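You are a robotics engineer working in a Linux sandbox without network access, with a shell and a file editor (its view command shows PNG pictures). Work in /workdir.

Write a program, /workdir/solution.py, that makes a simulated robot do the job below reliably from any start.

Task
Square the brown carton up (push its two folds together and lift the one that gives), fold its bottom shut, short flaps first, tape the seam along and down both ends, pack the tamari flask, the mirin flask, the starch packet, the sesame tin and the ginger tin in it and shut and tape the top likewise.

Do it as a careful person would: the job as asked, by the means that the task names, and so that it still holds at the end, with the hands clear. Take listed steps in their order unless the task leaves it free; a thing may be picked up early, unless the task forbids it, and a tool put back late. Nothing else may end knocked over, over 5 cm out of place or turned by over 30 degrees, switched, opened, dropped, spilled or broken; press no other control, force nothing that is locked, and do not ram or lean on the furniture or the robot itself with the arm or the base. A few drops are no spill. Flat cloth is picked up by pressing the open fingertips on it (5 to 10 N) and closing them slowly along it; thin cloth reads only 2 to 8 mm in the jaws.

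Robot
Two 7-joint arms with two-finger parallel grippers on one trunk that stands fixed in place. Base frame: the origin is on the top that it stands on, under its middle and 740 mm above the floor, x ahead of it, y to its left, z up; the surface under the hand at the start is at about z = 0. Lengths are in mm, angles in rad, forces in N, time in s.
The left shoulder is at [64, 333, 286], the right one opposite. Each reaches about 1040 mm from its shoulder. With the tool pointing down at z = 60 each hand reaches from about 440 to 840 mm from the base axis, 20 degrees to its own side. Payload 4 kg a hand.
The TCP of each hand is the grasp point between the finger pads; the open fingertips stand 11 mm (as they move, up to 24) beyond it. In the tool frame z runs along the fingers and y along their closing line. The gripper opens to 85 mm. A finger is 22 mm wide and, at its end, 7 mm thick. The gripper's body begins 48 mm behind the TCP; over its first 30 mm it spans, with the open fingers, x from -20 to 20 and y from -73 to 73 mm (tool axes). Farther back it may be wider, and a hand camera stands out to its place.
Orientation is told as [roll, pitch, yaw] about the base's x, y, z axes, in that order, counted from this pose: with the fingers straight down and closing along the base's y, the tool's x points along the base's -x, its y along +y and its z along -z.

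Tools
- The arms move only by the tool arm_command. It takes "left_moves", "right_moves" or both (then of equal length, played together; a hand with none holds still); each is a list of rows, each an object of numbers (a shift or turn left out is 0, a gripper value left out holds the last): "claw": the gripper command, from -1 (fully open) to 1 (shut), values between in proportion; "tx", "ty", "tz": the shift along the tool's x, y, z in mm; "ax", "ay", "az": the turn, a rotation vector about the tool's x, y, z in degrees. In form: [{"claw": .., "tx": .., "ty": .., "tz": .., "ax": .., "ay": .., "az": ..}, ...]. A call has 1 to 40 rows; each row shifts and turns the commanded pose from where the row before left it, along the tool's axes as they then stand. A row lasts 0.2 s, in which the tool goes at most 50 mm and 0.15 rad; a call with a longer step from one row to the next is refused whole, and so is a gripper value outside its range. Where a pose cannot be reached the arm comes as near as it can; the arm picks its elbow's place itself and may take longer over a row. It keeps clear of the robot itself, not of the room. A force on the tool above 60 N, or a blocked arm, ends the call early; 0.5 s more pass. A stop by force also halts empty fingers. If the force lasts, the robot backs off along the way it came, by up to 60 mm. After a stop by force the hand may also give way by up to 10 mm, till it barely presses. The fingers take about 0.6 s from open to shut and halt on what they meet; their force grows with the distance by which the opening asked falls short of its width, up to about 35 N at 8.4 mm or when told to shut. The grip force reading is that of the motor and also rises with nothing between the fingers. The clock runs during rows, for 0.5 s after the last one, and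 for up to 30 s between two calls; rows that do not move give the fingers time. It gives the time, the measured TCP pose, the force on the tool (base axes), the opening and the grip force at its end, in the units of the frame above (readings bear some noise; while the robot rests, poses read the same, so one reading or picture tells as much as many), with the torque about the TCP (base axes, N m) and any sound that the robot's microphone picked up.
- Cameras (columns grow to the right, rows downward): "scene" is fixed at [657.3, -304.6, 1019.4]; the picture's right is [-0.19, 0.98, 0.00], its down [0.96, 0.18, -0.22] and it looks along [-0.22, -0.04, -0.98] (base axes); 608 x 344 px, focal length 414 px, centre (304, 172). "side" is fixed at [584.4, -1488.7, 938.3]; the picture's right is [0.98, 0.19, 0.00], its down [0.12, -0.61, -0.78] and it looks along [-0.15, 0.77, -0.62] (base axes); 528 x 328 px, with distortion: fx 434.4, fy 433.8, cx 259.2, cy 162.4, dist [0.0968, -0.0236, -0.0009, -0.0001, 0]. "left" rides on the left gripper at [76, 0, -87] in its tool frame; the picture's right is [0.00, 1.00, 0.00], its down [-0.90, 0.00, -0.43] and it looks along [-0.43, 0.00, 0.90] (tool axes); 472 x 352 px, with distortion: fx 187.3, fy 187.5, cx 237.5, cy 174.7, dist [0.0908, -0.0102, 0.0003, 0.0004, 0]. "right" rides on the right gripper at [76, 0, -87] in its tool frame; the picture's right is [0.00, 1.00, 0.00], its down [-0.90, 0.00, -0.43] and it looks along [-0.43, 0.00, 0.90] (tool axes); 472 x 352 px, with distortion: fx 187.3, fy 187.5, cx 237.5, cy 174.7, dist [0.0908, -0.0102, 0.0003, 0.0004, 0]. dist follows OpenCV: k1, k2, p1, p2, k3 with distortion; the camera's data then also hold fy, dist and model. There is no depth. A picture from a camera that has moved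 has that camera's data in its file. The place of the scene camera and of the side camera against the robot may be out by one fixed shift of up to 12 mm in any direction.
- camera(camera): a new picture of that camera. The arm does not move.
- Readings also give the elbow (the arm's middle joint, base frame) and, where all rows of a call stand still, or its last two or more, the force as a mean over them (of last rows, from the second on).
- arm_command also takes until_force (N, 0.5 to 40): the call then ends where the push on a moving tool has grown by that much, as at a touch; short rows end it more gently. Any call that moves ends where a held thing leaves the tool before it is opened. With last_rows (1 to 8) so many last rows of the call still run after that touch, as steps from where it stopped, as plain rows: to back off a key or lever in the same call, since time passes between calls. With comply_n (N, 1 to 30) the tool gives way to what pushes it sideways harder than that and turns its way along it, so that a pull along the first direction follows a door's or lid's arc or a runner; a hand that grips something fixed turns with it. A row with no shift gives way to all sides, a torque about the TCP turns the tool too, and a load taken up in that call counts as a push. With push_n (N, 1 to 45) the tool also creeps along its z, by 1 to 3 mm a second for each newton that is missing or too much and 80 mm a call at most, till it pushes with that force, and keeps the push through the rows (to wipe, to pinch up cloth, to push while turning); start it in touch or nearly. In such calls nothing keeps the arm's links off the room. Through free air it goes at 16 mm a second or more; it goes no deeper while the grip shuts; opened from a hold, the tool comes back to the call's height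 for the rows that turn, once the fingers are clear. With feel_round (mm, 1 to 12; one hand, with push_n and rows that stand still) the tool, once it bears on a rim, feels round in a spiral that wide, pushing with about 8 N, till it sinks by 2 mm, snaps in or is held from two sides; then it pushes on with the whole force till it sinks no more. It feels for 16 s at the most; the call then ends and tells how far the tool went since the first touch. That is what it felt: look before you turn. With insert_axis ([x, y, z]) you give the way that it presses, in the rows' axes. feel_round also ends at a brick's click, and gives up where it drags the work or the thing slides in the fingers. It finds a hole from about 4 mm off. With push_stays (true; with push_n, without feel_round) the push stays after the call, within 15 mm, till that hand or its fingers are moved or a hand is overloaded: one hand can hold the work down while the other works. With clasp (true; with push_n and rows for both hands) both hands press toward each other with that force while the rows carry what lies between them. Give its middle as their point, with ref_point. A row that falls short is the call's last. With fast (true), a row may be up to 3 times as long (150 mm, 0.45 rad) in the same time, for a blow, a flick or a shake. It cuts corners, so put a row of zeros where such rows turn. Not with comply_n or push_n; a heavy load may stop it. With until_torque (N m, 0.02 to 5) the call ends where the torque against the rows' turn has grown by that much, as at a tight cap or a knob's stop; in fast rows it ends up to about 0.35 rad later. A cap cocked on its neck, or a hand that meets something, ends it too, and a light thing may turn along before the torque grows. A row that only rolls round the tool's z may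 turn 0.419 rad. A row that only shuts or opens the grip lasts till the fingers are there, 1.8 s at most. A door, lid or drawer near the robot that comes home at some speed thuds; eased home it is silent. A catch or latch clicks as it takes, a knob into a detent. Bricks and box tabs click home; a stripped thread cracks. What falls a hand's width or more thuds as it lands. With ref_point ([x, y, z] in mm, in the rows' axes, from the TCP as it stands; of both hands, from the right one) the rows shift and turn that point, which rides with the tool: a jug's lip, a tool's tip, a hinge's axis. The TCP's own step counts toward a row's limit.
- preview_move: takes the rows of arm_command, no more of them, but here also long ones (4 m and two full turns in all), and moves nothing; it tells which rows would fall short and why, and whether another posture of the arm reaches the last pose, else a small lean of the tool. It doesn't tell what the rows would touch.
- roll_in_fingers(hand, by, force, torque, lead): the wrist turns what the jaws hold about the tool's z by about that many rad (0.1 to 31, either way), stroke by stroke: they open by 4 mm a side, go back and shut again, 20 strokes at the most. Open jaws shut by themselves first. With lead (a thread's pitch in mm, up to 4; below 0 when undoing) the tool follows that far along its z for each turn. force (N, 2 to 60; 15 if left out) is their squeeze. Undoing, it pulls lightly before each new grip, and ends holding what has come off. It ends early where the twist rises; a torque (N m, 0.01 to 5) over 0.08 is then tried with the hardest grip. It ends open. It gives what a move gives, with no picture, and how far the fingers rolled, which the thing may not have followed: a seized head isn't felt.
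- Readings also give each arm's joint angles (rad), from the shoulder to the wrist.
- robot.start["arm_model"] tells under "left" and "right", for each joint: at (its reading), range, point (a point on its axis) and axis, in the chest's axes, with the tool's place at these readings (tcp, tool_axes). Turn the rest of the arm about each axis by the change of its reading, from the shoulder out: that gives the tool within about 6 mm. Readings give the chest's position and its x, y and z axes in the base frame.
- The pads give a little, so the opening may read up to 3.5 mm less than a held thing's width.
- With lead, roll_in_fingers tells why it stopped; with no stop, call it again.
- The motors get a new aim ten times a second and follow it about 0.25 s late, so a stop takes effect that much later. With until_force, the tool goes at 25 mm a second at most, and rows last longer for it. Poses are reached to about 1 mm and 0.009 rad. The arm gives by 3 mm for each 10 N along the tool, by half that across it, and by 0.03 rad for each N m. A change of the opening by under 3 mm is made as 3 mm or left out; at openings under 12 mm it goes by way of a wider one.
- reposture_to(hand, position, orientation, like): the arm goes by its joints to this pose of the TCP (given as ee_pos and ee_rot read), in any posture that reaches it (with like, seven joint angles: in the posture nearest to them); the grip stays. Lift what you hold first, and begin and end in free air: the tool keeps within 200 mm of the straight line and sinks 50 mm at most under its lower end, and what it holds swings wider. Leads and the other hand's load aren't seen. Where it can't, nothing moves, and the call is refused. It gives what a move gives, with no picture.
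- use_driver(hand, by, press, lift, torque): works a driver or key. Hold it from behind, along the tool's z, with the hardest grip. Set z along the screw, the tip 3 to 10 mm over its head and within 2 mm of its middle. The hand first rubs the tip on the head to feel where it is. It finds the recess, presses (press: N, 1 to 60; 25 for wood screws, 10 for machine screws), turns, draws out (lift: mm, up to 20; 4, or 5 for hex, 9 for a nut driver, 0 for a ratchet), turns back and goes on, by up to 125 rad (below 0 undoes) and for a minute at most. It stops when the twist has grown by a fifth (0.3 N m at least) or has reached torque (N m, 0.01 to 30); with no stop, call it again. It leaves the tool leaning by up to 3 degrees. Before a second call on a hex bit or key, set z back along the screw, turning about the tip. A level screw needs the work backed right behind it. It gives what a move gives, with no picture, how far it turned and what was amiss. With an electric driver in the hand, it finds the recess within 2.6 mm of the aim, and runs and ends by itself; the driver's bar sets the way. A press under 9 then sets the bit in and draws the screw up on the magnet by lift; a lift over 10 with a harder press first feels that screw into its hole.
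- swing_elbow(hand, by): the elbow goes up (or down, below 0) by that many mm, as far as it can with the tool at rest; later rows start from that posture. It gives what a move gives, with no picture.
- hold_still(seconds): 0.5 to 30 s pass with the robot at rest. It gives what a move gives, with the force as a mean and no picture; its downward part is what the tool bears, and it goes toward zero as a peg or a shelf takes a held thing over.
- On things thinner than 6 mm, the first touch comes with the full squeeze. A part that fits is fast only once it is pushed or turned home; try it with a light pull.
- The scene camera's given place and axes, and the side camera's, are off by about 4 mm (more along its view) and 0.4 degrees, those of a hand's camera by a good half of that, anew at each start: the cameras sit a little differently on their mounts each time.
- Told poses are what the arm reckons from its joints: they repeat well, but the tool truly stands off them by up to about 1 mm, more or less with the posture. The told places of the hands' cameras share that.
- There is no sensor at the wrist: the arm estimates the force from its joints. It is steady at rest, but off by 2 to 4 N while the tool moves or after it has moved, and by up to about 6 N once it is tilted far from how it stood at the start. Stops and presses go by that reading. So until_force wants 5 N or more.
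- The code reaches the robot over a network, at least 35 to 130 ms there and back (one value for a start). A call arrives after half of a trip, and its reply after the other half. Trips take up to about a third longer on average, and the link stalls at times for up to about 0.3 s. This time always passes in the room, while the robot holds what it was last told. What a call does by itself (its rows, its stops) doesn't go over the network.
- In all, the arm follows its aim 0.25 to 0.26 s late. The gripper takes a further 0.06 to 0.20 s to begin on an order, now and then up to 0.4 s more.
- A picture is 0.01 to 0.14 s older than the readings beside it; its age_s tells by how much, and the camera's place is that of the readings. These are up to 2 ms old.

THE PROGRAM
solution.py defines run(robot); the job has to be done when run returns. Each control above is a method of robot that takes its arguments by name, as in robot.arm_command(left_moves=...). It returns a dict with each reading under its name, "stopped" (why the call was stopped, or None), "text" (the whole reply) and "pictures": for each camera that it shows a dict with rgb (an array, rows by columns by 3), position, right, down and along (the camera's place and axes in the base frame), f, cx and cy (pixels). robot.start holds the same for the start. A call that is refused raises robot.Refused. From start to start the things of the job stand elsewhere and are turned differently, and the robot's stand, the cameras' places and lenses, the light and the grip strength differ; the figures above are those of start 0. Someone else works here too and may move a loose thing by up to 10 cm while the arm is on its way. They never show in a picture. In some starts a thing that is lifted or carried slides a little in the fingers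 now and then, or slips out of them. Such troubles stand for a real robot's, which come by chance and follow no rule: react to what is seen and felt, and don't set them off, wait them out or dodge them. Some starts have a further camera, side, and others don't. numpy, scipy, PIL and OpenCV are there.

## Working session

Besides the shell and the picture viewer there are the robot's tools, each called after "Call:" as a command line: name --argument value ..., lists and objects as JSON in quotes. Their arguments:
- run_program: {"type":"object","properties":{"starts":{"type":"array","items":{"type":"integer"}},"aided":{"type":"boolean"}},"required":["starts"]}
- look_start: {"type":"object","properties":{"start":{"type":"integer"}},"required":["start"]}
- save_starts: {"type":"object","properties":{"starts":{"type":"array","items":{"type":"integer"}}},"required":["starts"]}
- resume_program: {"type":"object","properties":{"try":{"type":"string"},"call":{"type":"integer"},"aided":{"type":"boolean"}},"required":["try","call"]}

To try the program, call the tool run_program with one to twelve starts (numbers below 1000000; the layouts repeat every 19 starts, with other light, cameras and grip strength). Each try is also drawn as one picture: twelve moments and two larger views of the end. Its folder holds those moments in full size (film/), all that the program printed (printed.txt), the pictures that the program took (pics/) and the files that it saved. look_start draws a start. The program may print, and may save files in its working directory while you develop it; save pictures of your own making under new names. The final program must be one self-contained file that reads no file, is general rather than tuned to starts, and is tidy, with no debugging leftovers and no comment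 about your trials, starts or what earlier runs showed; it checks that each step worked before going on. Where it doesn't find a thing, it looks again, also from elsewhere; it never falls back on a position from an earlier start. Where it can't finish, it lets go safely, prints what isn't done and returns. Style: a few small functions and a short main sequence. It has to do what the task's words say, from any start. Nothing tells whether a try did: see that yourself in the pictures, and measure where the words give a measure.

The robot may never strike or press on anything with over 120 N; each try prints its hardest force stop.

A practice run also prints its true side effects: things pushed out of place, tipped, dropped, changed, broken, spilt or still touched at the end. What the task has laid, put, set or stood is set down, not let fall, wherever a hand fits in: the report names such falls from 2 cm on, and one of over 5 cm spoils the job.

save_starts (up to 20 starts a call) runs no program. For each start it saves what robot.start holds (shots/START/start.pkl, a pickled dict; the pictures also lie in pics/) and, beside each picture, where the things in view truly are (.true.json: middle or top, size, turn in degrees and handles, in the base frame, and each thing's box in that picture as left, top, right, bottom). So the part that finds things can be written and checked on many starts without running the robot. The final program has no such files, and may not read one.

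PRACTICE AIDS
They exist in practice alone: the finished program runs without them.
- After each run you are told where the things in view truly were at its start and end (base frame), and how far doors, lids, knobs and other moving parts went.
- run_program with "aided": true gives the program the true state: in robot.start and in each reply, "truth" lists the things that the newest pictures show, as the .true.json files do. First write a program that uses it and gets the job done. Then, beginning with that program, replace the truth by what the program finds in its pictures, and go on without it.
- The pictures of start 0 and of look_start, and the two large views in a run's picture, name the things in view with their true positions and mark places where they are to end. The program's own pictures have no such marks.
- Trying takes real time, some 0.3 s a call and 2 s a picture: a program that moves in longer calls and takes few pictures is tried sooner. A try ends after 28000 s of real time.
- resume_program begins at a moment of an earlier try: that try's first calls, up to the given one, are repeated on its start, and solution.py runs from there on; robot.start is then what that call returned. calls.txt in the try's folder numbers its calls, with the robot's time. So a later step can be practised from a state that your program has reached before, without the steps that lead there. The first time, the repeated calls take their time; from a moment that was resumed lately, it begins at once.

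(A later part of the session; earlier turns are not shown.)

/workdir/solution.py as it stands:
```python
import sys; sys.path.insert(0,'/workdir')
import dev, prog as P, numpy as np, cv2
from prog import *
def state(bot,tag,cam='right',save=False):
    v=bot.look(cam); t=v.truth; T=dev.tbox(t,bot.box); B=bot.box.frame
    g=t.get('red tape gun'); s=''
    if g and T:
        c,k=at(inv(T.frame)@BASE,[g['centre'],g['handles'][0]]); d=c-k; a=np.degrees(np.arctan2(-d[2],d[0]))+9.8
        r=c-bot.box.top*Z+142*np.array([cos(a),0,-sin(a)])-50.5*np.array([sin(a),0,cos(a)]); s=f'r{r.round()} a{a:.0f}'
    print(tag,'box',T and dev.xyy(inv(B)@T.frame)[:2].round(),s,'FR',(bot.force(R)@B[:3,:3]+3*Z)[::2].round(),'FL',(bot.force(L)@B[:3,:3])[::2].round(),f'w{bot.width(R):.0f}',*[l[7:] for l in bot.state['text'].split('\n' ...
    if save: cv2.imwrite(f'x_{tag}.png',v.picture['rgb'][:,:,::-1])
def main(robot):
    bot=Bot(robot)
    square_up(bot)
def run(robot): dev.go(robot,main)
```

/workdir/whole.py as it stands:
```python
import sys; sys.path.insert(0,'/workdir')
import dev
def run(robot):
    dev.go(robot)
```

Call:
run_program --starts '[0,1,2,3,4,5,6,7,8,10]' --aided true

```text
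start 0: the program ran to its end; ended at 198 s after 75 calls; force stops 0; side effects: none; picture: runs/090_start0/film.png
truly, at the start (base frame, mm): brown carton middle [523.0, -475.0, 2.0], turned -57.0 degrees; tamari flask middle [268.0, -482.0, 17.0], turned 43.0 degrees; brown carton inside top [488.0, -498.0, 74.0], turned -57.0 degrees; mirin flask middle [250.0, -356.0, 17.0], turned -156.0 degrees; starch packet middle [463.0, -264.0, 18.0], turned 158.0 degrees; sesame tin middle [423.0, -347.0, 19.0], turned 56.0 degrees; ginger tin middle [330.0, -392.0, 20.0], turned -159.0 degrees; brown carton back bottom flap middle [528.0, -638.0, 11.0], turned to 0.0 degrees (shut 90.0, open 0.0); brown carton front bottom flap middle [453.0, -520.0, 2.0], turned to 0.0 degrees (shut 90.0, open 0.0); brown carton left bottom flap middle [440.0, -493.0, 8.0], turned to 0.0 degrees (shut 90.0, open 0.0); brown carton right bottom flap middle [548.0, -661.0, 4.0], turned to -0.0 degrees (shut 90.0, open 0.0); brown carton back wall middle [599.0, -592.0, 11.0], turned to 178.0 degrees (shut 90.0, open 0.0); brown carton left wall middle [507.0, -449.0, 8.0], turned to 2.0 degrees (shut 90.0, open 0.0); brown carton right wall middle [615.0, -618.0, 4.0], turned to 2.0 degrees (shut 90.0, open 0.0); brown carton back top flap middle [669.0, -547.0, 11.0], turned to 0.0 degrees (shut 90.0, open 0.0); brown carton front top flap middle [594.0, -429.0, 2.0], turned to 0.0 degrees (shut 90.0, open 0.0)
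truly, at the end (base frame, mm): brown carton middle [209.0, -59.0, 119.0], turned -105.0 degrees; tamari flask middle [268.0, -482.0, 17.0], turned 43.0 degrees; brown carton inside top [278.0, -78.0, 161.0], turned -105.0 degrees; mirin flask middle [250.0, -356.0, 17.0], turned -156.0 degrees; starch packet middle [463.0, -264.0, 18.0], turned 158.0 degrees; sesame tin middle [423.0, -347.0, 19.0], turned 56.0 degrees; ginger tin middle [330.0, -392.0, 20.0], turned -159.0 degrees; brown carton left bottom flap middle [304.0, 20.0, 199.0], turned to 0.0 degrees (shut 90.0, open 0.0); brown carton right bottom flap middle [251.0, -177.0, 199.0], turned to 0.1 degrees (shut 90.0, open 0.0); brown carton back bottom flap middle [363.0, -102.0, 199.0], turned to -28.0 degrees (shut 90.0, open 0.0); brown carton front bottom flap middle [208.0, -59.0, 203.0], turned to -1.2 degrees (shut 90.0, open 0.0); brown carton left wall middle [304.0, 20.0, 119.0], turned to 89.4 degrees (shut 90.0, open 0.0); brown carton right wall middle [251.0, -177.0, 119.0], turned to 89.4 degrees (shut 90.0, open 0.0); brown carton back wall middle [347.0, -98.0, 119.0], turned to 90.6 degrees (shut 90.0, open 0.0); brown carton left top flap middle [305.0, 20.0, 39.0], turned to -0.7 degrees (shut 90.0, open 0.0); brown carton right top flap middle [251.0, -176.0, 39.0], turned to 1.0 degrees (shut 90.0, open 0.0)
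truly, parts that move: brown carton back bottom flap turns from 90 (shut) to 0 (open) degrees: 0 at the start, -59.9 to 0.4 on the way, -28 at the end; brown carton front bottom flap turns from 90 (shut) to 0 (open) degrees: 0 at the start, -2.9 to 0.2 on the way, -1.2 at the end; brown carton left bottom flap turns from 90 (shut) to 0 (open) degrees: 0 at the start, 0 to 0 on the way, 0 at the end; brown carton right bottom flap turns from 90 (shut) to 0 (open) degrees: -0 at the start, -0 to 0.1 on the way, 0.1 at the end; brown carton back wall turns from 90 (shut) to 0 (open) degrees: 178 at the start, 45.5 to 178 on the way, 90.6 at the end; brown carton left wall turns from 90 (shut) to 0 (open) degrees: 2 at the start, 2 to 134.5 on the way, 89.4 at the end; brown carton right wall turns from 90 (shut) to 0 (open) degrees: 2 at the start, 2 to 134.5 on the way, 89.4 at the end; brown carton back top flap turns from 90 (shut) to 0 (open) degrees: 0 at the start, -0.7 to 0 on the way, -0.6 at the end
done

start 1: the program ran to its end; ended at 195 s after 75 calls; force stops 0; side effects: none; picture: runs/090_start1/film.png
truly, at the start (base frame, mm): brown carton middle [427.0, -583.0, 2.0], turned -30.0 degrees; tamari flask middle [279.0, -423.0, 17.0], turned 156.0 degrees; brown carton inside top [406.0, -619.0, 74.0], turned -30.0 degrees; mirin flask middle [372.0, -335.0, 17.0], turned 154.0 degrees; starch packet middle [532.0, -375.0, 18.0], turned -147.0 degrees; sesame tin middle [458.0, -278.0, 19.0], turned -152.0 degrees; ginger tin middle [243.0, -510.0, 20.0], turned 68.0 degrees; brown carton left bottom flap middle [361.0, -636.0, 8.0], turned to 0.0 degrees (shut 90.0, open 0.0); brown carton left wall middle [402.0, -568.0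, 8.0], turned to 2.0 degrees (shut 90.0, open 0.0); brown carton front bottom flap middle [385.0, -655.0, 2.0], turned to 0.0 degrees (shut 90.0, open 0.0); brown carton back bottom flap middle [505.0, -726.0, 11.0], turned to 0.0 degrees (shut 90.0, open 0.0); brown carton back wall middle [548.0, -654.0, 11.0], turned to 178.0 degrees (shut 90.0, open 0.0); brown carton left top flap middle [442.0, -499.0, 8.0], turned to 0.0 degrees (shut 90.0, open 0.0); brown carton front top flap middle [470.0, -511.0, 2.0], turned to 0.0 degrees (shut 90.0, open 0.0); brown carton back top flap middle [591.0, -582.0, 11.0], turned to 0.0 degrees (shut 90.0, open 0.0); red tape gun middle [701.0, -727.0, 29.0], turned 45.0 degrees
truly, at the end (base frame, mm): brown carton middle [209.0, -56.0, 119.0], turned -105.0 degrees; tamari flask middle [279.0, -423.0, 17.0], turned 156.0 degrees; brown carton inside top [278.0, -74.0, 161.0], turned -105.0 degrees; mirin flask middle [372.0, -335.0, 17.0], turned 154.0 degrees; starch packet middle [532.0, -375.0, 18.0], turned -147.0 degrees; sesame tin middle [458.0, -278.0, 19.0], turned -152.0 degrees; ginger tin middle [243.0, -510.0, 20.0], turned 68.0 degrees; brown carton left bottom flap middle [304.0, 24.0, 199.0], turned to 0.0 degrees (shut 90.0, open 0.0); brown carton right bottom flap middle [252.0, -173.0, 199.0], turned to 0.1 degrees (shut 90.0, open 0.0); brown carton back bottom flap middle [364.0, -97.0, 199.0], turned to -27.7 degrees (shut 90.0, open 0.0); brown carton front bottom flap middle [208.0, -56.0, 203.0], turned to -1.2 degrees (shut 90.0, open 0.0); brown carton left wall middle [304.0, 24.0, 119.0], turned to 89.7 degrees (shut 90.0, open 0.0); brown carton right wall middle [252.0, -173.0, 119.0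], turned to 89.7 degrees (shut 90.0, open 0.0); brown carton back wall middle [348.0, -93.0, 119.0], turned to 90.3 degrees (shut 90.0, open 0.0); brown carton left top flap middle [304.0, 24.0, 39.0], turned to -0.6 degrees (shut 90.0, open 0.0); brown carton right top flap middle [252.0, -173.0, 39.0], turned to 1.0 degrees (shut 90.0, open 0.0)
truly, parts that move: brown carton left bottom flap turns from 90 (shut) to 0 (open) degrees: 0 at the start, 0 to 0 on the way, 0 at the end; brown carton left wall turns from 90 (shut) to 0 (open) degrees: 2 at the start, 2 to 134.4 on the way, 89.7 at the end; brown carton front bottom flap turns from 90 (shut) to 0 (open) degrees: 0 at the start, -2.8 to 0 on the way, -1.2 at the end; brown carton back bottom flap turns from 90 (shut) to 0 (open) degrees: 0 at the start, -60.5 to 0.3 on the way, -27.7 at the end; brown carton back wall turns from 90 (shut) to 0 (open) degrees: 178 at the start, 45.6 to 178 on the way, 90.3 at the end; brown carton left top flap turns from 90 (shut) to 0 (open) degrees: 0 at the start, -0.7 to 0 on the way, -0.6 at the end; brown carton front top flap turns from 90 (shut) to 0 (open) degrees: 0 at the start, 0 to 1.2 on the way, 1 at the end; brown carton back top flap turns from 90 (shut) to 0 (open) degrees: 0 at the start, -0.7 to 0 on the way, -0.5 at the end
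done

start 2: the program ran to its end; ended at 203 s after 75 calls; force stops 0; side effects: none; picture: runs/090_start2/film.png
truly, at the start (base frame, mm): brown carton middle [477.0, -697.0, 2.0], turned -41.0 degrees; tamari flask middle [335.0, -547.0, 17.0], turned -66.0 degrees; brown carton inside top [450.0, -728.0, 74.0], turned -41.0 degrees; mirin flask middle [315.0, -410.0, 17.0], turned 115.0 degrees; starch packet middle [429.0, -491.0, 18.0], turned 138.0 degrees; sesame tin middle [404.0, -359.0, 19.0], turned 169.0 degrees; ginger tin middle [549.0, -486.0, 20.0], turned 151.0 degrees; brown carton left top flap middle [507.0, -616.0, 8.0], turned to 0.0 degrees (shut 90.0, open 0.0); brown carton left wall middle [455.0, -677.0, 8.0], turned to 2.0 degrees (shut 90.0, open 0.0); brown carton front top flap middle [532.0, -633.0, 2.0], turned to 0.0 degrees (shut 90.0, open 0.0); brown carton left bottom flap middle [402.0, -737.0, 8.0], turned to 0.0 degrees (shut 90.0, open 0.0); brown carton front bottom flap middle [422.0, -760.0, 2.0], turned to 0.0 degrees (shut 90.0, open 0.0); brown carton back top flap middle [638.0, -725.0, 11.0], turned to 0.0 degrees (shut 90.0, open 0.0); brown carton back wall middle [583.0, -788.0, 11.0], turned to 178.0 degrees (shut 90.0, open 0.0); brown carton back bottom flap middle [528.0, -852.0, 11.0], turned to 0.0 degrees (shut 90.0, open 0.0); brown carton right wall middle [606.0, -808.0, 4.0], turned to 2.0 degrees (shut 90.0, open 0.0)
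truly, at the end (base frame, mm): brown carton middle [209.0, -59.0, 119.0], turned -105.0 degrees; tamari flask middle [335.0, -547.0, 17.0], turned -66.0 degrees; brown carton inside top [279.0, -77.0, 161.0], turned -105.0 degrees; mirin flask middle [315.0, -410.0, 17.0], turned 115.0 degrees; starch packet middle [429.0, -491.0, 18.0], turned 138.0 degrees; sesame tin middle [404.0, -359.0, 19.0], turned 169.0 degrees; ginger tin middle [549.0, -486.0, 20.0], turned 151.0 degrees; brown carton left bottom flap middle [305.0, 22.0, 199.0], turned to 0.0 degrees (shut 90.0, open 0.0); brown carton right bottom flap middle [253.0, -175.0, 199.0], turned to 0.1 degrees (shut 90.0, open 0.0); brown carton back bottom flap middle [364.0, -99.0, 199.0], turned to -27.7 degrees (shut 90.0, open 0.0); brown carton front bottom flap middle [208.0, -58.0, 203.0], turned to -1.3 degrees (shut 90.0, open 0.0); brown carton left wall middle [305.0, 22.0, 119.0], turned to 90.2 degrees (shut 90.0, open 0.0); brown carton right wall middle [253.0, -175.0, 119.0], turned to 90.2 degrees (shut 90.0, open 0.0); brown carton back wall middle [348.0, -95.0, 119.0], turned to 89.8 degrees (shut 90.0, open 0.0); brown carton left top flap middle [305.0, 22.0, 39.0], turned to -0.0 degrees (shut 90.0, open 0.0); brown carton right top flap middle [253.0, -175.0, 39.0], turned to 0.6 degrees (shut 90.0, open 0.0)
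truly, parts that move: brown carton left top flap turns from 90 (shut) to 0 (open) degrees: 0 at the start, -1.3 to 0 on the way, -0 at the end; brown carton left wall turns from 90 (shut) to 0 (open) degrees: 2 at the start, 2 to 135 on the way, 90.2 at the end; brown carton front top flap turns from 90 (shut) to 0 (open) degrees: 0 at the start, 0 to 1.3 on the way, 0.6 at the end; brown carton left bottom flap turns from 90 (shut) to 0 (open) degrees: 0 at the start, 0 to 0 on the way, 0 at the end; brown carton front bottom flap turns from 90 (shut) to 0 (open) degrees: 0 at the start, -2.8 to 0.7 on the way, -1.3 at the end; brown carton back top flap turns from 90 (shut) to 0 (open) degrees: 0 at the start, -0.2 to 0 on the way, -0.2 at the end; brown carton back wall turns from 90 (shut) to 0 (open) degrees: 178 at the start, 45 to 178 on the way, 89.8 at the end; brown carton back bottom flap turns from 90 (shut) to 0 (open) degrees: 0 at the start, -60.9 to 0.1 on the way, -27.7 at the end
done

start 3: the program ran to its end; ended at 197 s after 75 calls; force stops 0; side effects: none; picture: runs/090_start3/film.png
truly, at the start (base frame, mm): brown carton middle [422.0, -502.0, 2.0], turned -53.0 degrees; tamari flask middle [211.0, -491.0, 17.0], turned -105.0 degrees; brown carton inside top [389.0, -527.0, 74.0], turned -53.0 degrees; mirin flask middle [281.0, -375.0, 17.0], turned -45.0 degrees; starch packet middle [331.0, -287.0, 18.0], turned 30.0 degrees; sesame tin middle [398.0, -211.0, 19.0], turned -22.0 degrees; ginger tin middle [503.0, -323.0, 20.0], turned -163.0 degrees; brown carton left wall middle [404.0, -478.0, 8.0], turned to 2.0 degrees (shut 90.0, open 0.0); brown carton left bottom flap middle [340.0, -526.0,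 8.0], turned to 0.0 degrees (shut 90.0, open 0.0); brown carton left top flap middle [468.0, -430.0, 8.0], turned to 0.0 degrees (shut 90.0, open 0.0); brown carton front bottom flap middle [355.0, -552.0, 2.0], turned to 0.0 degrees (shut 90.0, open 0.0); brown carton front top flap middle [490.0, -452.0, 2.0], turned to 0.0 degrees (shut 90.0, open 0.0); brown carton back wall middle [506.0, -614.0, 11.0], turned to 178.0 degrees (shut 90.0, open 0.0); brown carton back bottom flap middle [439.0, -664.0, 11.0], turned to 0.0 degrees (shut 90.0, open 0.0); brown carton back top flap middle [573.0, -564.0, 11.0], turned to 0.0 degrees (shut 90.0, open 0.0); brown carton right wall middle [524.0, -639.0, 4.0], turned to 2.0 degrees (shut 90.0, open 0.0)
truly, at the end (base frame, mm): brown carton middle [210.0, -57.0, 119.0], turned -105.0 degrees; tamari flask middle [211.0, -491.0, 17.0], turned -105.0 degrees; brown carton inside top [279.0, -75.0, 161.0], turned -105.0 degrees; mirin flask middle [281.0, -375.0, 17.0], turned -45.0 degrees; starch packet middle [331.0, -287.0, 18.0], turned 30.0 degrees; sesame tin middle [398.0, -211.0, 19.0], turned -22.0 degrees; ginger tin middle [503.0, -323.0, 20.0], turned -163.0 degrees; brown carton left bottom flap middle [305.0, 22.0, 199.0], turned to -0.0 degrees (shut 90.0, open 0.0); brown carton right bottom flap middle [252.0, -175.0, 199.0], turned to 0.1 degrees (shut 90.0, open 0.0); brown carton back bottom flap middle [364.0, -100.0, 199.0], turned to -27.6 degrees (shut 90.0, open 0.0); brown carton front bottom flap middle [209.0, -57.0, 203.0], turned to -1.2 degrees (shut 90.0, open 0.0); brown carton left wall middle [305.0, 22.0, 119.0], turned to 89.0 degrees (shut 90.0, open 0.0); brown carton right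 wall middle [253.0, -175.0, 119.0], turned to 89.0 degrees (shut 90.0, open 0.0); brown carton back wall middle [348.0, -96.0, 119.0], turned to 91.0 degrees (shut 90.0, open 0.0); brown carton left top flap middle [305.0, 22.0, 39.0], turned to -0.7 degrees (shut 90.0, open 0.0); brown carton right top flap middle [252.0, -174.0, 39.0], turned to 1.0 degrees (shut 90.0, open 0.0)
truly, parts that move: brown carton left wall turns from 90 (shut) to 0 (open) degrees: 2 at the start, 2 to 134.9 on the way, 89 at the end; brown carton left bottom flap turns from 90 (shut) to 0 (open) degrees: 0 at the start, 0 to 0 on the way, -0 at the end; brown carton left top flap turns from 90 (shut) to 0 (open) degrees: 0 at the start, -0.7 to 0 on the way, -0.7 at the end; brown carton front bottom flap turns from 90 (shut) to 0 (open) degrees: 0 at the start, -2.9 to 0.3 on the way, -1.2 at the end; brown carton front top flap turns from 90 (shut) to 0 (open) degrees: 0 at the start, 0 to 1.2 on the way, 1 at the end; brown carton back wall turns from 90 (shut) to 0 (open) degrees: 178 at the start, 45.1 to 178 on the way, 91 at the end; brown carton back bottom flap turns from 90 (shut) to 0 (open) degrees: 0 at the start, -60 to 0.4 on the way, -27.6 at the end; brown carton back top flap turns from 90 (shut) to 0 (open) degrees: 0 at the start, -0.7 to 0.1 on the way, 0 at the end
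done

start 4: the program ran to its end; ended at 197 s after 75 calls; force stops 0; side effects: none; picture: runs/090_start4/film.png
truly, at the start (base frame, mm): brown carton middle [454.0, -555.0, 2.0], turned -73.0 degrees; tamari flask middle [310.0, -435.0, 17.0], turned 111.0 degrees; brown carton inside top [414.0, -567.0, 74.0], turned -73.0 degrees; mirin flask middle [536.0, -387.0, 17.0], turned 154.0 degrees; starch packet middle [414.0, -185.0, 18.0], turned -86.0 degrees; sesame tin middle [356.0, -309.0, 19.0], turned -48.0 degrees; ginger tin middle [440.0, -330.0, 20.0], turned -47.0 degrees; brown carton left wall middle [445.0, -526.0, 8.0], turned to 2.0 degrees (shut 90.0, open 0.0); brown carton left top flap middle [522.0, -503.0, 8.0], turned to 0.0 degrees (shut 90.0, open 0.0); brown carton left bottom flap middle [369.0, -549.0, 8.0], turned to 0.0 degrees (shut 90.0, open 0.0); brown carton front top flap middle [534.0, -531.0, 2.0], turned to 0.0 degrees (shut 90.0, open 0.0); brown carton front bottom flap middle [374.0, -579.0, 2.0], turned to 0.0 degrees (shut 90.0, open 0.0); brown carton back wall middle [494.0, -689.0, 11.0], turned to 178.0 degrees (shut 90.0, open 0.0); brown carton back top flap middle [574.0, -665.0, 11.0], turned to 0.0 degrees (shut 90.0, open 0.0); brown carton back bottom flap middle [414.0, -713.0, 11.0], turned to 0.0 degrees (shut 90.0, open 0.0); brown carton right wall middle [503.0, -718.0, 4.0], turned to 2.0 degrees (shut 90.0, open 0.0)
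truly, at the end (base frame, mm): brown carton middle [209.0, -58.0, 119.0], turned -105.0 degrees; tamari flask middle [310.0, -435.0, 17.0], turned 111.0 degrees; brown carton inside top [278.0, -76.0, 161.0], turned -105.0 degrees; mirin flask middle [536.0, -387.0, 17.0], turned 154.0 degrees; starch packet middle [414.0, -185.0, 18.0], turned -86.0 degrees; sesame tin middle [356.0, -309.0, 19.0], turned -48.0 degrees; ginger tin middle [440.0, -330.0, 20.0], turned -47.0 degrees; brown carton left bottom flap middle [304.0, 23.0, 199.0], turned to 0.0 degrees (shut 90.0, open 0.0); brown carton right bottom flap middle [253.0, -174.0, 199.0], turned to 0.1 degrees (shut 90.0, open 0.0); brown carton back bottom flap middle [364.0, -98.0, 199.0], turned to -27.6 degrees (shut 90.0, open 0.0); brown carton front bottom flap middle [208.0, -57.0, 203.0], turned to -1.3 degrees (shut 90.0, open 0.0); brown carton left wall middle [304.0, 23.0, 119.0], turned to 90.1 degrees (shut 90.0, open 0.0); brown carton right wall middle [253.0, -174.0, 119.0], turned to 90.1 degrees (shut 90.0, open 0.0); brown carton back wall middle [348.0, -94.0, 119.0], turned to 89.9 degrees (shut 90.0, open 0.0); brown carton left top flap middle [304.0, 23.0, 39.0], turned to -0.6 degrees (shut 90.0, open 0.0); brown carton right top flap middle [253.0, -174.0, 39.0], turned to 0.9 degrees (shut 90.0, open 0.0)
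truly, parts that move: brown carton left wall turns from 90 (shut) to 0 (open) degrees: 2 at the start, 2 to 134.6 on the way, 90.1 at the end; brown carton left top flap turns from 90 (shut) to 0 (open) degrees: 0 at the start, -0.6 to 0 on the way, -0.6 at the end; brown carton left bottom flap turns from 90 (shut) to 0 (open) degrees: 0 at the start, 0 to 0 on the way, 0 at the end; brown carton front top flap turns from 90 (shut) to 0 (open) degrees: 0 at the start, 0 to 1.1 on the way, 0.4 at the end; brown carton front bottom flap turns from 90 (shut) to 0 (open) degrees: 0 at the start, -2.5 to 0.7 on the way, -1.3 at the end; brown carton back wall turns from 90 (shut) to 0 (open) degrees: 178 at the start, 45.4 to 178 on the way, 89.9 at the end; brown carton back top flap turns from 90 (shut) to 0 (open) degrees: 0 at the start, -0.6 to 0 on the way, -0.6 at the end; brown carton back bottom flap turns from 90 (shut) to 0 (open) degrees: 0 at the start, -60.5 to 0.2 on the way, -27.6 at the end
done

start 5: the program ran to its end; ended at 198 s after 75 calls; force stops 0; side effects: none; picture: runs/090_start5/film.png
truly, at the start (base frame, mm): tamari flask middle [261.0, -511.0, 17.0], turned -32.0 degrees; brown carton inside top [409.0, -588.0, 74.0], turned -45.0 degrees; mirin flask middle [419.0, -318.0, 17.0], turned -132.0 degrees; starch packet middle [351.0, -393.0, 18.0], turned 141.0 degrees; sesame tin middle [409.0, -222.0, 19.0], turned -140.0 degrees; ginger tin middle [354.0, -294.0, 20.0], turned 160.0 degrees; brown carton left top flap middle [474.0, -480.0, 8.0], turned to 0.0 degrees (shut 90.0, open 0.0); brown carton front top flap middle [498.0, -499.0, 2.0], turned to 0.0 degrees (shut 90.0, open 0.0); brown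 carton left wall middle [418.0, -537.0, 8.0], turned to 2.0 degrees (shut 90.0, open 0.0); brown carton back top flap middle [597.0, -598.0, 11.0], turned to 0.0 degrees (shut 90.0, open 0.0); brown carton back wall middle [538.0, -657.0, 11.0], turned to 178.0 degrees (shut 90.0, open 0.0); brown carton right top flap middle [616.0, -622.0, 4.0], turned to -0.0 degrees (shut 90.0, open 0.0); brown carton left bottom flap middle [361.0, -593.0, 8.0], turned to 0.0 degrees (shut 90.0, open 0.0); brown carton right wall middle [559.0, -678.0, 4.0], turned to 2.0 degrees (shut 90.0, open 0.0); brown carton front bottom flap middle [380.0, -617.0, 2.0], turned to 0.0 degrees (shut 90.0, open 0.0); brown carton back bottom flap middle [479.0, -716.0, 11.0], turned to 0.0 degrees (shut 90.0, open 0.0)
truly, at the end (base frame, mm): brown carton middle [212.0, -56.0, 119.0], turned -105.0 degrees; tamari flask middle [261.0, -511.0, 17.0], turned -32.0 degrees; brown carton inside top [281.0, -75.0, 161.0], turned -105.0 degrees; mirin flask middle [419.0, -318.0, 17.0], turned -132.0 degrees; starch packet middle [351.0, -393.0, 18.0], turned 141.0 degrees; sesame tin middle [409.0, -222.0, 19.0], turned -140.0 degrees; ginger tin middle [354.0, -294.0, 20.0], turned 160.0 degrees; brown carton left bottom flap middle [307.0, 20.0, 199.0], turned to -0.0 degrees (shut 90.0, open 0.0); brown carton right bottom flap middle [253.0, -177.0, 199.0], turned to 0.1 degrees (shut 90.0, open 0.0); brown carton back bottom flap middle [364.0, -105.0, 199.0], turned to -27.4 degrees (shut 90.0, open 0.0); brown carton front bottom flap middle [211.0, -56.0, 203.0], turned to -1.4 degrees (shut 90.0, open 0.0); brown carton left wall middle [307.0, 20.0, 119.0], turned to 87.0 degrees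 (shut 90.0, open 0.0); brown carton right wall middle [254.0, -177.0, 119.0], turned to 87.0 degrees (shut 90.0, open 0.0); brown carton back wall middle [348.0, -100.0, 119.0], turned to 93.0 degrees (shut 90.0, open 0.0); brown carton left top flap middle [307.0, 20.0, 39.0], turned to -0.8 degrees (shut 90.0, open 0.0); brown carton right top flap middle [254.0, -176.0, 39.0], turned to 1.0 degrees (shut 90.0, open 0.0)
truly, parts that move: brown carton left top flap turns from 90 (shut) to 0 (open) degrees: 0 at the start, -0.8 to 0 on the way, -0.8 at the end; brown carton front top flap turns from 90 (shut) to 0 (open) degrees: 0 at the start, 0 to 1.3 on the way, 1.2 at the end; brown carton left wall turns from 90 (shut) to 0 (open) degrees: 2 at the start, 2 to 134.3 on the way, 87 at the end; brown carton back top flap turns from 90 (shut) to 0 (open) degrees: 0 at the start, -0.8 to 0.5 on the way, 0.5 at the end; brown carton back wall turns from 90 (shut) to 0 (open) degrees: 178 at the start, 45.7 to 178 on the way, 93 at the end; brown carton right top flap turns from 90 (shut) to 0 (open) degrees: -0 at the start, -0 to 1.1 on the way, 1 at the end; brown carton left bottom flap turns from 90 (shut) to 0 (open) degrees: 0 at the start, 0 to 0 on the way, -0 at the end; brown carton right wall turns from 90 (shut) to 0 (open) degrees: 2 at the start, 2 to 134.3 on the way, 87 at the end
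done

start 6: the program ran to its end; ended at 203 s after 75 calls; force stops 0; side effects: none; picture: runs/090_start6/film.png
truly, at the start (base frame, mm): brown carton middle [472.0, -557.0, 2.0], turned 41.0 degrees; tamari flask middle [251.0, -516.0, 17.0], turned -25.0 degrees; brown carton inside top [500.0, -589.0, 74.0], turned 41.0 degrees; mirin flask middle [324.0, -426.0, 17.0], turned 67.0 degrees; starch packet middle [461.0, -280.0, 18.0], turned -63.0 degrees; sesame tin middle [282.0, -327.0, 19.0], turned -79.0 degrees; ginger tin middle [411.0, -368.0, 20.0], turned 96.0 degrees; brown carton left top flap middle [397.0, -516.0, 8.0], turned to 0.0 degrees (shut 90.0, open 0.0); brown carton front top flap middle [417.0, -494.0, 2.0], turned to 0.0 degrees (shut 90.0, open 0.0); brown carton left wall middle [450.0, -577.0, 8.0], turned to 2.0 degrees (shut 90.0, open 0.0); brown carton left bottom flap middle [502.0, -637.0, 8.0], turned to 0.0 degrees (shut 90.0, open 0.0); brown carton back top flap middle [523.0, -402.0, 11.0], turned to 0.0 degrees (shut 90.0, open 0.0); brown carton front bottom flap middle [528.0, -620.0, 2.0], turned to 0.0 degrees (shut 90.0, open 0.0); brown carton back wall middle [578.0, -465.0, 11.0], turned to 178.0 degrees (shut 90.0, open 0.0); brown carton right top flap middle [548.0, -385.0, 4.0], turned to -0.0 degrees (shut 90.0, open 0.0); brown carton back bottom flap middle [633.0, -528.0, 11.0], turned to 0.0 degrees (shut 90.0, open 0.0)
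truly, at the end (base frame, mm): brown carton middle [209.0, -54.0, 119.0], turned -105.0 degrees; tamari flask middle [251.0, -516.0, 17.0], turned -25.0 degrees; brown carton inside top [279.0, -72.0, 161.0], turned -105.0 degrees; mirin flask middle [324.0, -426.0, 17.0], turned 67.0 degrees; starch packet middle [461.0, -280.0, 18.0], turned -63.0 degrees; sesame tin middle [282.0, -327.0, 19.0], turned -79.0 degrees; ginger tin middle [411.0, -368.0, 20.0], turned 96.0 degrees; brown carton left bottom flap middle [305.0, 25.0, 199.0], turned to -0.0 degrees (shut 90.0, open 0.0); brown carton right bottom flap middle [252.0, -171.0, 199.0], turned to 0.2 degrees (shut 90.0, open 0.0); brown carton back bottom flap middle [364.0, -97.0, 199.0], turned to -27.6 degrees (shut 90.0, open 0.0); brown carton front bottom flap middle [209.0, -53.0, 203.0], turned to -1.3 degrees (shut 90.0, open 0.0); brown carton left wall middle [305.0, 25.0, 119.0], turned to 89.0 degrees (shut 90.0, open 0.0); brown carton right wall middle [252.0, -172.0, 119.0], turned to 89.0 degrees (shut 90.0, open 0.0); brown carton back wall middle [348.0, -93.0, 119.0], turned to 91.0 degrees (shut 90.0, open 0.0); brown carton left top flap middle [305.0, 26.0, 39.0], turned to -0.5 degrees (shut 90.0, open 0.0); brown carton right top flap middle [252.0, -171.0, 39.0], turned to 0.9 degrees (shut 90.0, open 0.0)
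truly, parts that move: brown carton left top flap turns from 90 (shut) to 0 (open) degrees: 0 at the start, -0.5 to 0 on the way, -0.5 at the end; brown carton front top flap turns from 90 (shut) to 0 (open) degrees: 0 at the start, 0 to 1 on the way, 0.9 at the end; brown carton left wall turns from 90 (shut) to 0 (open) degrees: 2 at the start, 2 to 134.5 on the way, 89 at the end; brown carton left bottom flap turns from 90 (shut) to 0 (open) degrees: 0 at the start, 0 to 0 on the way, -0 at the end; brown carton back top flap turns from 90 (shut) to 0 (open) degrees: 0 at the start, -0.7 to 0 on the way, -0.1 at the end; brown carton front bottom flap turns from 90 (shut) to 0 (open) degrees: 0 at the start, -2.7 to 0.4 on the way, -1.3 at the end; brown carton back wall turns from 90 (shut) to 0 (open) degrees: 178 at the start, 45.4 to 178 on the way, 91 at the end; brown carton right top flap turns from 90 (shut) to 0 (open) degrees: -0 at the start, -0 to 1 on the way, 0.9 at the end
done

start 7: the program ran to its end; ended at 195 s after 75 calls; force stops 0; side effects: none; picture: runs/090_start7/film.png
truly, at the start (base frame, mm): brown carton middle [439.0, -558.0, 2.0], turned -45.0 degrees; tamari flask middle [227.0, -487.0, 17.0], turned -42.0 degrees; brown carton inside top [409.0, -588.0, 74.0], turned -45.0 degrees; mirin flask middle [280.0, -434.0, 17.0], turned -49.0 degrees; starch packet middle [335.0, -376.0, 18.0], turned -40.0 degrees; sesame tin middle [484.0, -279.0, 19.0], turned 156.0 degrees; ginger tin middle [515.0, -415.0, 20.0], turned 119.0 degrees; brown carton left wall middle [418.0, -537.0, 8.0], turned to 2.0 degrees (shut 90.0, open 0.0); brown carton left top flap middle [474.0, -480.0, 8.0], turned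 to 0.0 degrees (shut 90.0, open 0.0); brown carton left bottom flap middle [361.0, -593.0, 8.0], turned to 0.0 degrees (shut 90.0, open 0.0); brown carton front top flap middle [498.0, -499.0, 2.0], turned to 0.0 degrees (shut 90.0, open 0.0); brown carton front bottom flap middle [380.0, -617.0, 2.0], turned to 0.0 degrees (shut 90.0, open 0.0); brown carton back wall middle [538.0, -657.0, 11.0], turned to 178.0 degrees (shut 90.0, open 0.0); brown carton back top flap middle [597.0, -598.0, 11.0], turned to 0.0 degrees (shut 90.0, open 0.0); brown carton back bottom flap middle [479.0, -716.0, 11.0], turned to 0.0 degrees (shut 90.0, open 0.0); brown carton right wall middle [559.0, -678.0, 4.0], turned to 2.0 degrees (shut 90.0, open 0.0)
truly, at the end (base frame, mm): brown carton middle [209.0, -55.0, 119.0], turned -105.0 degrees; tamari flask middle [227.0, -487.0, 17.0], turned -42.0 degrees; brown carton inside top [279.0, -74.0, 161.0], turned -105.0 degrees; mirin flask middle [280.0, -434.0, 17.0], turned -49.0 degrees; starch packet middle [335.0, -376.0, 18.0], turned -40.0 degrees; sesame tin middle [484.0, -279.0, 19.0], turned 156.0 degrees; ginger tin middle [516.0, -415.0, 20.0], turned 119.0 degrees; brown carton left bottom flap middle [305.0, 25.0, 199.0], turned to -0.0 degrees (shut 90.0, open 0.0); brown carton right bottom flap middle [253.0, -172.0, 199.0], turned to 0.1 degrees (shut 90.0, open 0.0); brown carton back bottom flap middle [364.0, -96.0, 199.0], turned to -27.6 degrees (shut 90.0, open 0.0); brown carton front bottom flap middle [208.0, -55.0, 203.0], turned to -1.3 degrees (shut 90.0, open 0.0); brown carton left wall middle [305.0, 25.0, 119.0], turned to 90.0 degrees (shut 90.0, open 0.0); brown carton right wall middle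 [253.0, -172.0, 119.0], turned to 90.0 degrees (shut 90.0, open 0.0); brown carton back wall middle [348.0, -92.0, 119.0], turned to 90.0 degrees (shut 90.0, open 0.0); brown carton left top flap middle [305.0, 25.0, 39.0], turned to -0.7 degrees (shut 90.0, open 0.0); brown carton right top flap middle [253.0, -171.0, 39.0], turned to 1.0 degrees (shut 90.0, open 0.0)
truly, parts that move: brown carton left wall turns from 90 (shut) to 0 (open) degrees: 2 at the start, 2 to 134.2 on the way, 90 at the end; brown carton left top flap turns from 90 (shut) to 0 (open) degrees: 0 at the start, -0.7 to 0 on the way, -0.7 at the end; brown carton left bottom flap turns from 90 (shut) to 0 (open) degrees: 0 at the start, 0 to 0 on the way, -0 at the end; brown carton front top flap turns from 90 (shut) to 0 (open) degrees: 0 at the start, 0 to 1.2 on the way, 0.9 at the end; brown carton front bottom flap turns from 90 (shut) to 0 (open) degrees: 0 at the start, -2.8 to 0.1 on the way, -1.3 at the end; brown carton back wall turns from 90 (shut) to 0 (open) degrees: 178 at the start, 45.8 to 178 on the way, 90 at the end; brown carton back top flap turns from 90 (shut) to 0 (open) degrees: 0 at the start, -0.7 to 0.1 on the way, 0.1 at the end; brown carton back bottom flap turns from 90 (shut) to 0 (open) degrees: 0 at the start, -59.7 to 0.4 on the way, -27.6 at the end
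done

start 8: the program ran to its end; ended at 202 s after 75 calls; force stops 0; side effects: none; picture: runs/090_start8/film.png
truly, at the start (base frame, mm): brown carton middle [502.0, -675.0, 2.0], turned -30.0 degrees; tamari flask middle [284.0, -583.0, 17.0], turned -38.0 degrees; brown carton inside top [481.0, -711.0, 74.0], turned -30.0 degrees; mirin flask middle [356.0, -509.0, 17.0], turned -49.0 degrees; starch packet middle [494.0, -444.0, 18.0], turned -51.0 degrees; sesame tin middle [406.0, -402.0, 19.0], turned -31.0 degrees; ginger tin middle [508.0, -352.0, 20.0], turned -151.0 degrees; brown carton left top flap middle [515.0, -590.0, 8.0], turned to 0.0 degrees (shut 90.0, open 0.0); brown carton front top flap middle [543.0, -602.0, 2.0], turned to 0.0 degrees (shut 90.0, open 0.0); brown carton left wall middle [476.0, -660.0, 8.0], turned to 2.0 degrees (shut 90.0, open 0.0); brown carton left bottom flap middle [436.0, -729.0, 8.0], turned to 0.0 degrees (shut 90.0, open 0.0); brown carton front bottom flap middle [460.0, -748.0, 2.0], turned to 0.0 degrees (shut 90.0, open 0.0); brown carton back top flap middle [665.0, -671.0, 11.0], turned to 0.0 degrees (shut 90.0, open 0.0); brown carton back wall middle [624.0, -744.0, 11.0], turned to 178.0 degrees (shut 90.0, open 0.0); brown carton back bottom flap middle [582.0, -817.0, 11.0], turned to 0.0 degrees (shut 90.0, open 0.0); carton leaflet middle [823.0, -395.0, 133.0], turned -40.0 degrees
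truly, at the end (base frame, mm): brown carton middle [210.0, -56.0, 119.0], turned -105.0 degrees; tamari flask middle [284.0, -583.0, 17.0], turned -38.0 degrees; brown carton inside top [279.0, -74.0, 161.0], turned -105.0 degrees; mirin flask middle [356.0, -509.0, 17.0], turned -49.0 degrees; starch packet middle [494.0, -444.0, 18.0], turned -51.0 degrees; sesame tin middle [406.0, -402.0, 19.0], turned -31.0 degrees; ginger tin middle [508.0, -352.0, 20.0], turned -151.0 degrees; brown carton left bottom flap middle [305.0, 24.0, 199.0], turned to 0.0 degrees (shut 90.0, open 0.0); brown carton right bottom flap middle [253.0, -173.0, 199.0], turned to 0.0 degrees (shut 90.0, open 0.0); brown carton back bottom flap middle [364.0, -97.0, 199.0], turned to -27.5 degrees (shut 90.0, open 0.0); brown carton front bottom flap middle [209.0, -55.0, 203.0], turned to -1.2 degrees (shut 90.0, open 0.0); brown carton left wall middle [305.0, 24.0, 119.0], turned to 89.5 degrees (shut 90.0, open 0.0); brown carton right wall middle [253.0, -173.0, 119.0], turned to 89.5 degrees (shut 90.0, open 0.0); brown carton back wall middle [348.0, -93.0, 119.0], turned to 90.5 degrees (shut 90.0, open 0.0); brown carton left top flap middle [305.0, 25.0, 39.0], turned to -0.7 degrees (shut 90.0, open 0.0); brown carton right top flap middle [253.0, -172.0, 39.0], turned to 1.0 degrees (shut 90.0, open 0.0)
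truly, parts that move: brown carton left top flap turns from 90 (shut) to 0 (open) degrees: 0 at the start, -0.7 to 0 on the way, -0.7 at the end; brown carton front top flap turns from 90 (shut) to 0 (open) degrees: 0 at the start, 0 to 1.2 on the way, 0.6 at the end; brown carton left wall turns from 90 (shut) to 0 (open) degrees: 2 at the start, 2 to 135 on the way, 89.5 at the end; brown carton left bottom flap turns from 90 (shut) to 0 (open) degrees: 0 at the start, 0 to 0 on the way, 0 at the end; brown carton front bottom flap turns from 90 (shut) to 0 (open) degrees: 0 at the start, -3 to 0.7 on the way, -1.2 at the end; brown carton back top flap turns from 90 (shut) to 0 (open) degrees: 0 at the start, -0.7 to 0 on the way, -0 at the end; brown carton back wall turns from 90 (shut) to 0 (open) degrees: 178 at the start, 45 to 178 on the way, 90.5 at the end; brown carton back bottom flap turns from 90 (shut) to 0 (open) degrees: 0 at the start, -59 to 0.4 on the way, -27.5 at the end
done

start 10: the program ran to its end; ended at 201 s after 75 calls; force stops 0; side effects: none; picture: runs/090_start10/film.png
truly, at the start (base frame, mm): brown carton middle [509.0, -678.0, 2.0], turned -26.0 degrees; tamari flask middle [309.0, -577.0, 17.0], turned -56.0 degrees; brown carton inside top [491.0, -716.0, 74.0], turned -26.0 degrees; mirin flask middle [348.0, -518.0, 17.0], turned -56.0 degrees; starch packet middle [427.0, -421.0, 18.0], turned -163.0 degrees; sesame tin middle [391.0, -340.0, 19.0], turned 136.0 degrees; ginger tin middle [553.0, -364.0, 20.0], turned 65.0 degrees; brown carton left top flap middle [517.0, -593.0, 8.0], turned to 0.0 degrees (shut 90.0, open 0.0); brown carton left wall middle [482.0, -665.0, 8.0],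 turned to 2.0 degrees (shut 90.0, open 0.0); brown carton front top flap middle [546.0, -602.0, 2.0], turned to 0.0 degrees (shut 90.0, open 0.0); brown carton left bottom flap middle [448.0, -737.0, 8.0], turned to 0.0 degrees (shut 90.0, open 0.0); brown carton front bottom flap middle [473.0, -754.0, 2.0], turned to 0.0 degrees (shut 90.0, open 0.0); brown carton back top flap middle [672.0, -663.0, 11.0], turned to 0.0 degrees (shut 90.0, open 0.0); brown carton back wall middle [636.0, -738.0, 11.0], turned to 178.0 degrees (shut 90.0, open 0.0); brown carton right top flap middle [697.0, -679.0, 4.0], turned to -0.0 degrees (shut 90.0, open 0.0); brown carton back bottom flap middle [600.0, -814.0, 11.0], turned to 0.0 degrees (shut 90.0, open 0.0)
truly, at the end (base frame, mm): brown carton middle [208.0, -57.0, 119.0], turned -105.0 degrees; tamari flask middle [309.0, -577.0, 17.0], turned -56.0 degrees; brown carton inside top [278.0, -75.0, 161.0], turned -105.0 degrees; mirin flask middle [348.0, -518.0, 17.0], turned -56.0 degrees; starch packet middle [427.0, -421.0, 18.0], turned -163.0 degrees; sesame tin middle [391.0, -340.0, 19.0], turned 136.0 degrees; ginger tin middle [553.0, -364.0, 20.0], turned 65.0 degrees; brown carton left bottom flap middle [304.0, 24.0, 199.0], turned to 0.0 degrees (shut 90.0, open 0.0); brown carton right bottom flap middle [252.0, -173.0, 199.0], turned to 0.1 degrees (shut 90.0, open 0.0); brown carton back bottom flap middle [363.0, -97.0, 199.0], turned to -27.4 degrees (shut 90.0, open 0.0); brown carton front bottom flap middle [207.0, -56.0, 203.0], turned to -1.3 degrees (shut 90.0, open 0.0); brown carton left wall middle [304.0, 24.0, 119.0], turned to 90.1 degrees (shut 90.0, open 0.0); brown carton right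 wall middle [252.0, -173.0, 119.0], turned to 90.1 degrees (shut 90.0, open 0.0); brown carton back wall middle [347.0, -93.0, 119.0], turned to 89.9 degrees (shut 90.0, open 0.0); brown carton left top flap middle [304.0, 24.0, 39.0], turned to -0.2 degrees (shut 90.0, open 0.0); brown carton right top flap middle [252.0, -173.0, 39.0], turned to 1.0 degrees (shut 90.0, open 0.0)
truly, parts that move: brown carton left top flap turns from 90 (shut) to 0 (open) degrees: 0 at the start, -0.8 to 0 on the way, -0.2 at the end; brown carton left wall turns from 90 (shut) to 0 (open) degrees: 2 at the start, 2 to 135 on the way, 90.1 at the end; brown carton front top flap turns from 90 (shut) to 0 (open) degrees: 0 at the start, 0 to 1.3 on the way, 0.2 at the end; brown carton left bottom flap turns from 90 (shut) to 0 (open) degrees: 0 at the start, 0 to 0 on the way, 0 at the end; brown carton front bottom flap turns from 90 (shut) to 0 (open) degrees: 0 at the start, -2.6 to 0.6 on the way, -1.3 at the end; brown carton back top flap turns from 90 (shut) to 0 (open) degrees: 0 at the start, -0.7 to 0 on the way, -0.5 at the end; brown carton back wall turns from 90 (shut) to 0 (open) degrees: 178 at the start, 45 to 178 on the way, 89.9 at the end; brown carton right top flap turns from 90 (shut) to 0 (open) degrees: -0 at the start, -0 to 1.1 on the way, 1 at the end
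done
```

```bash
cd /workdir; cp whole.py solution.py
```

```text
(no output)
```

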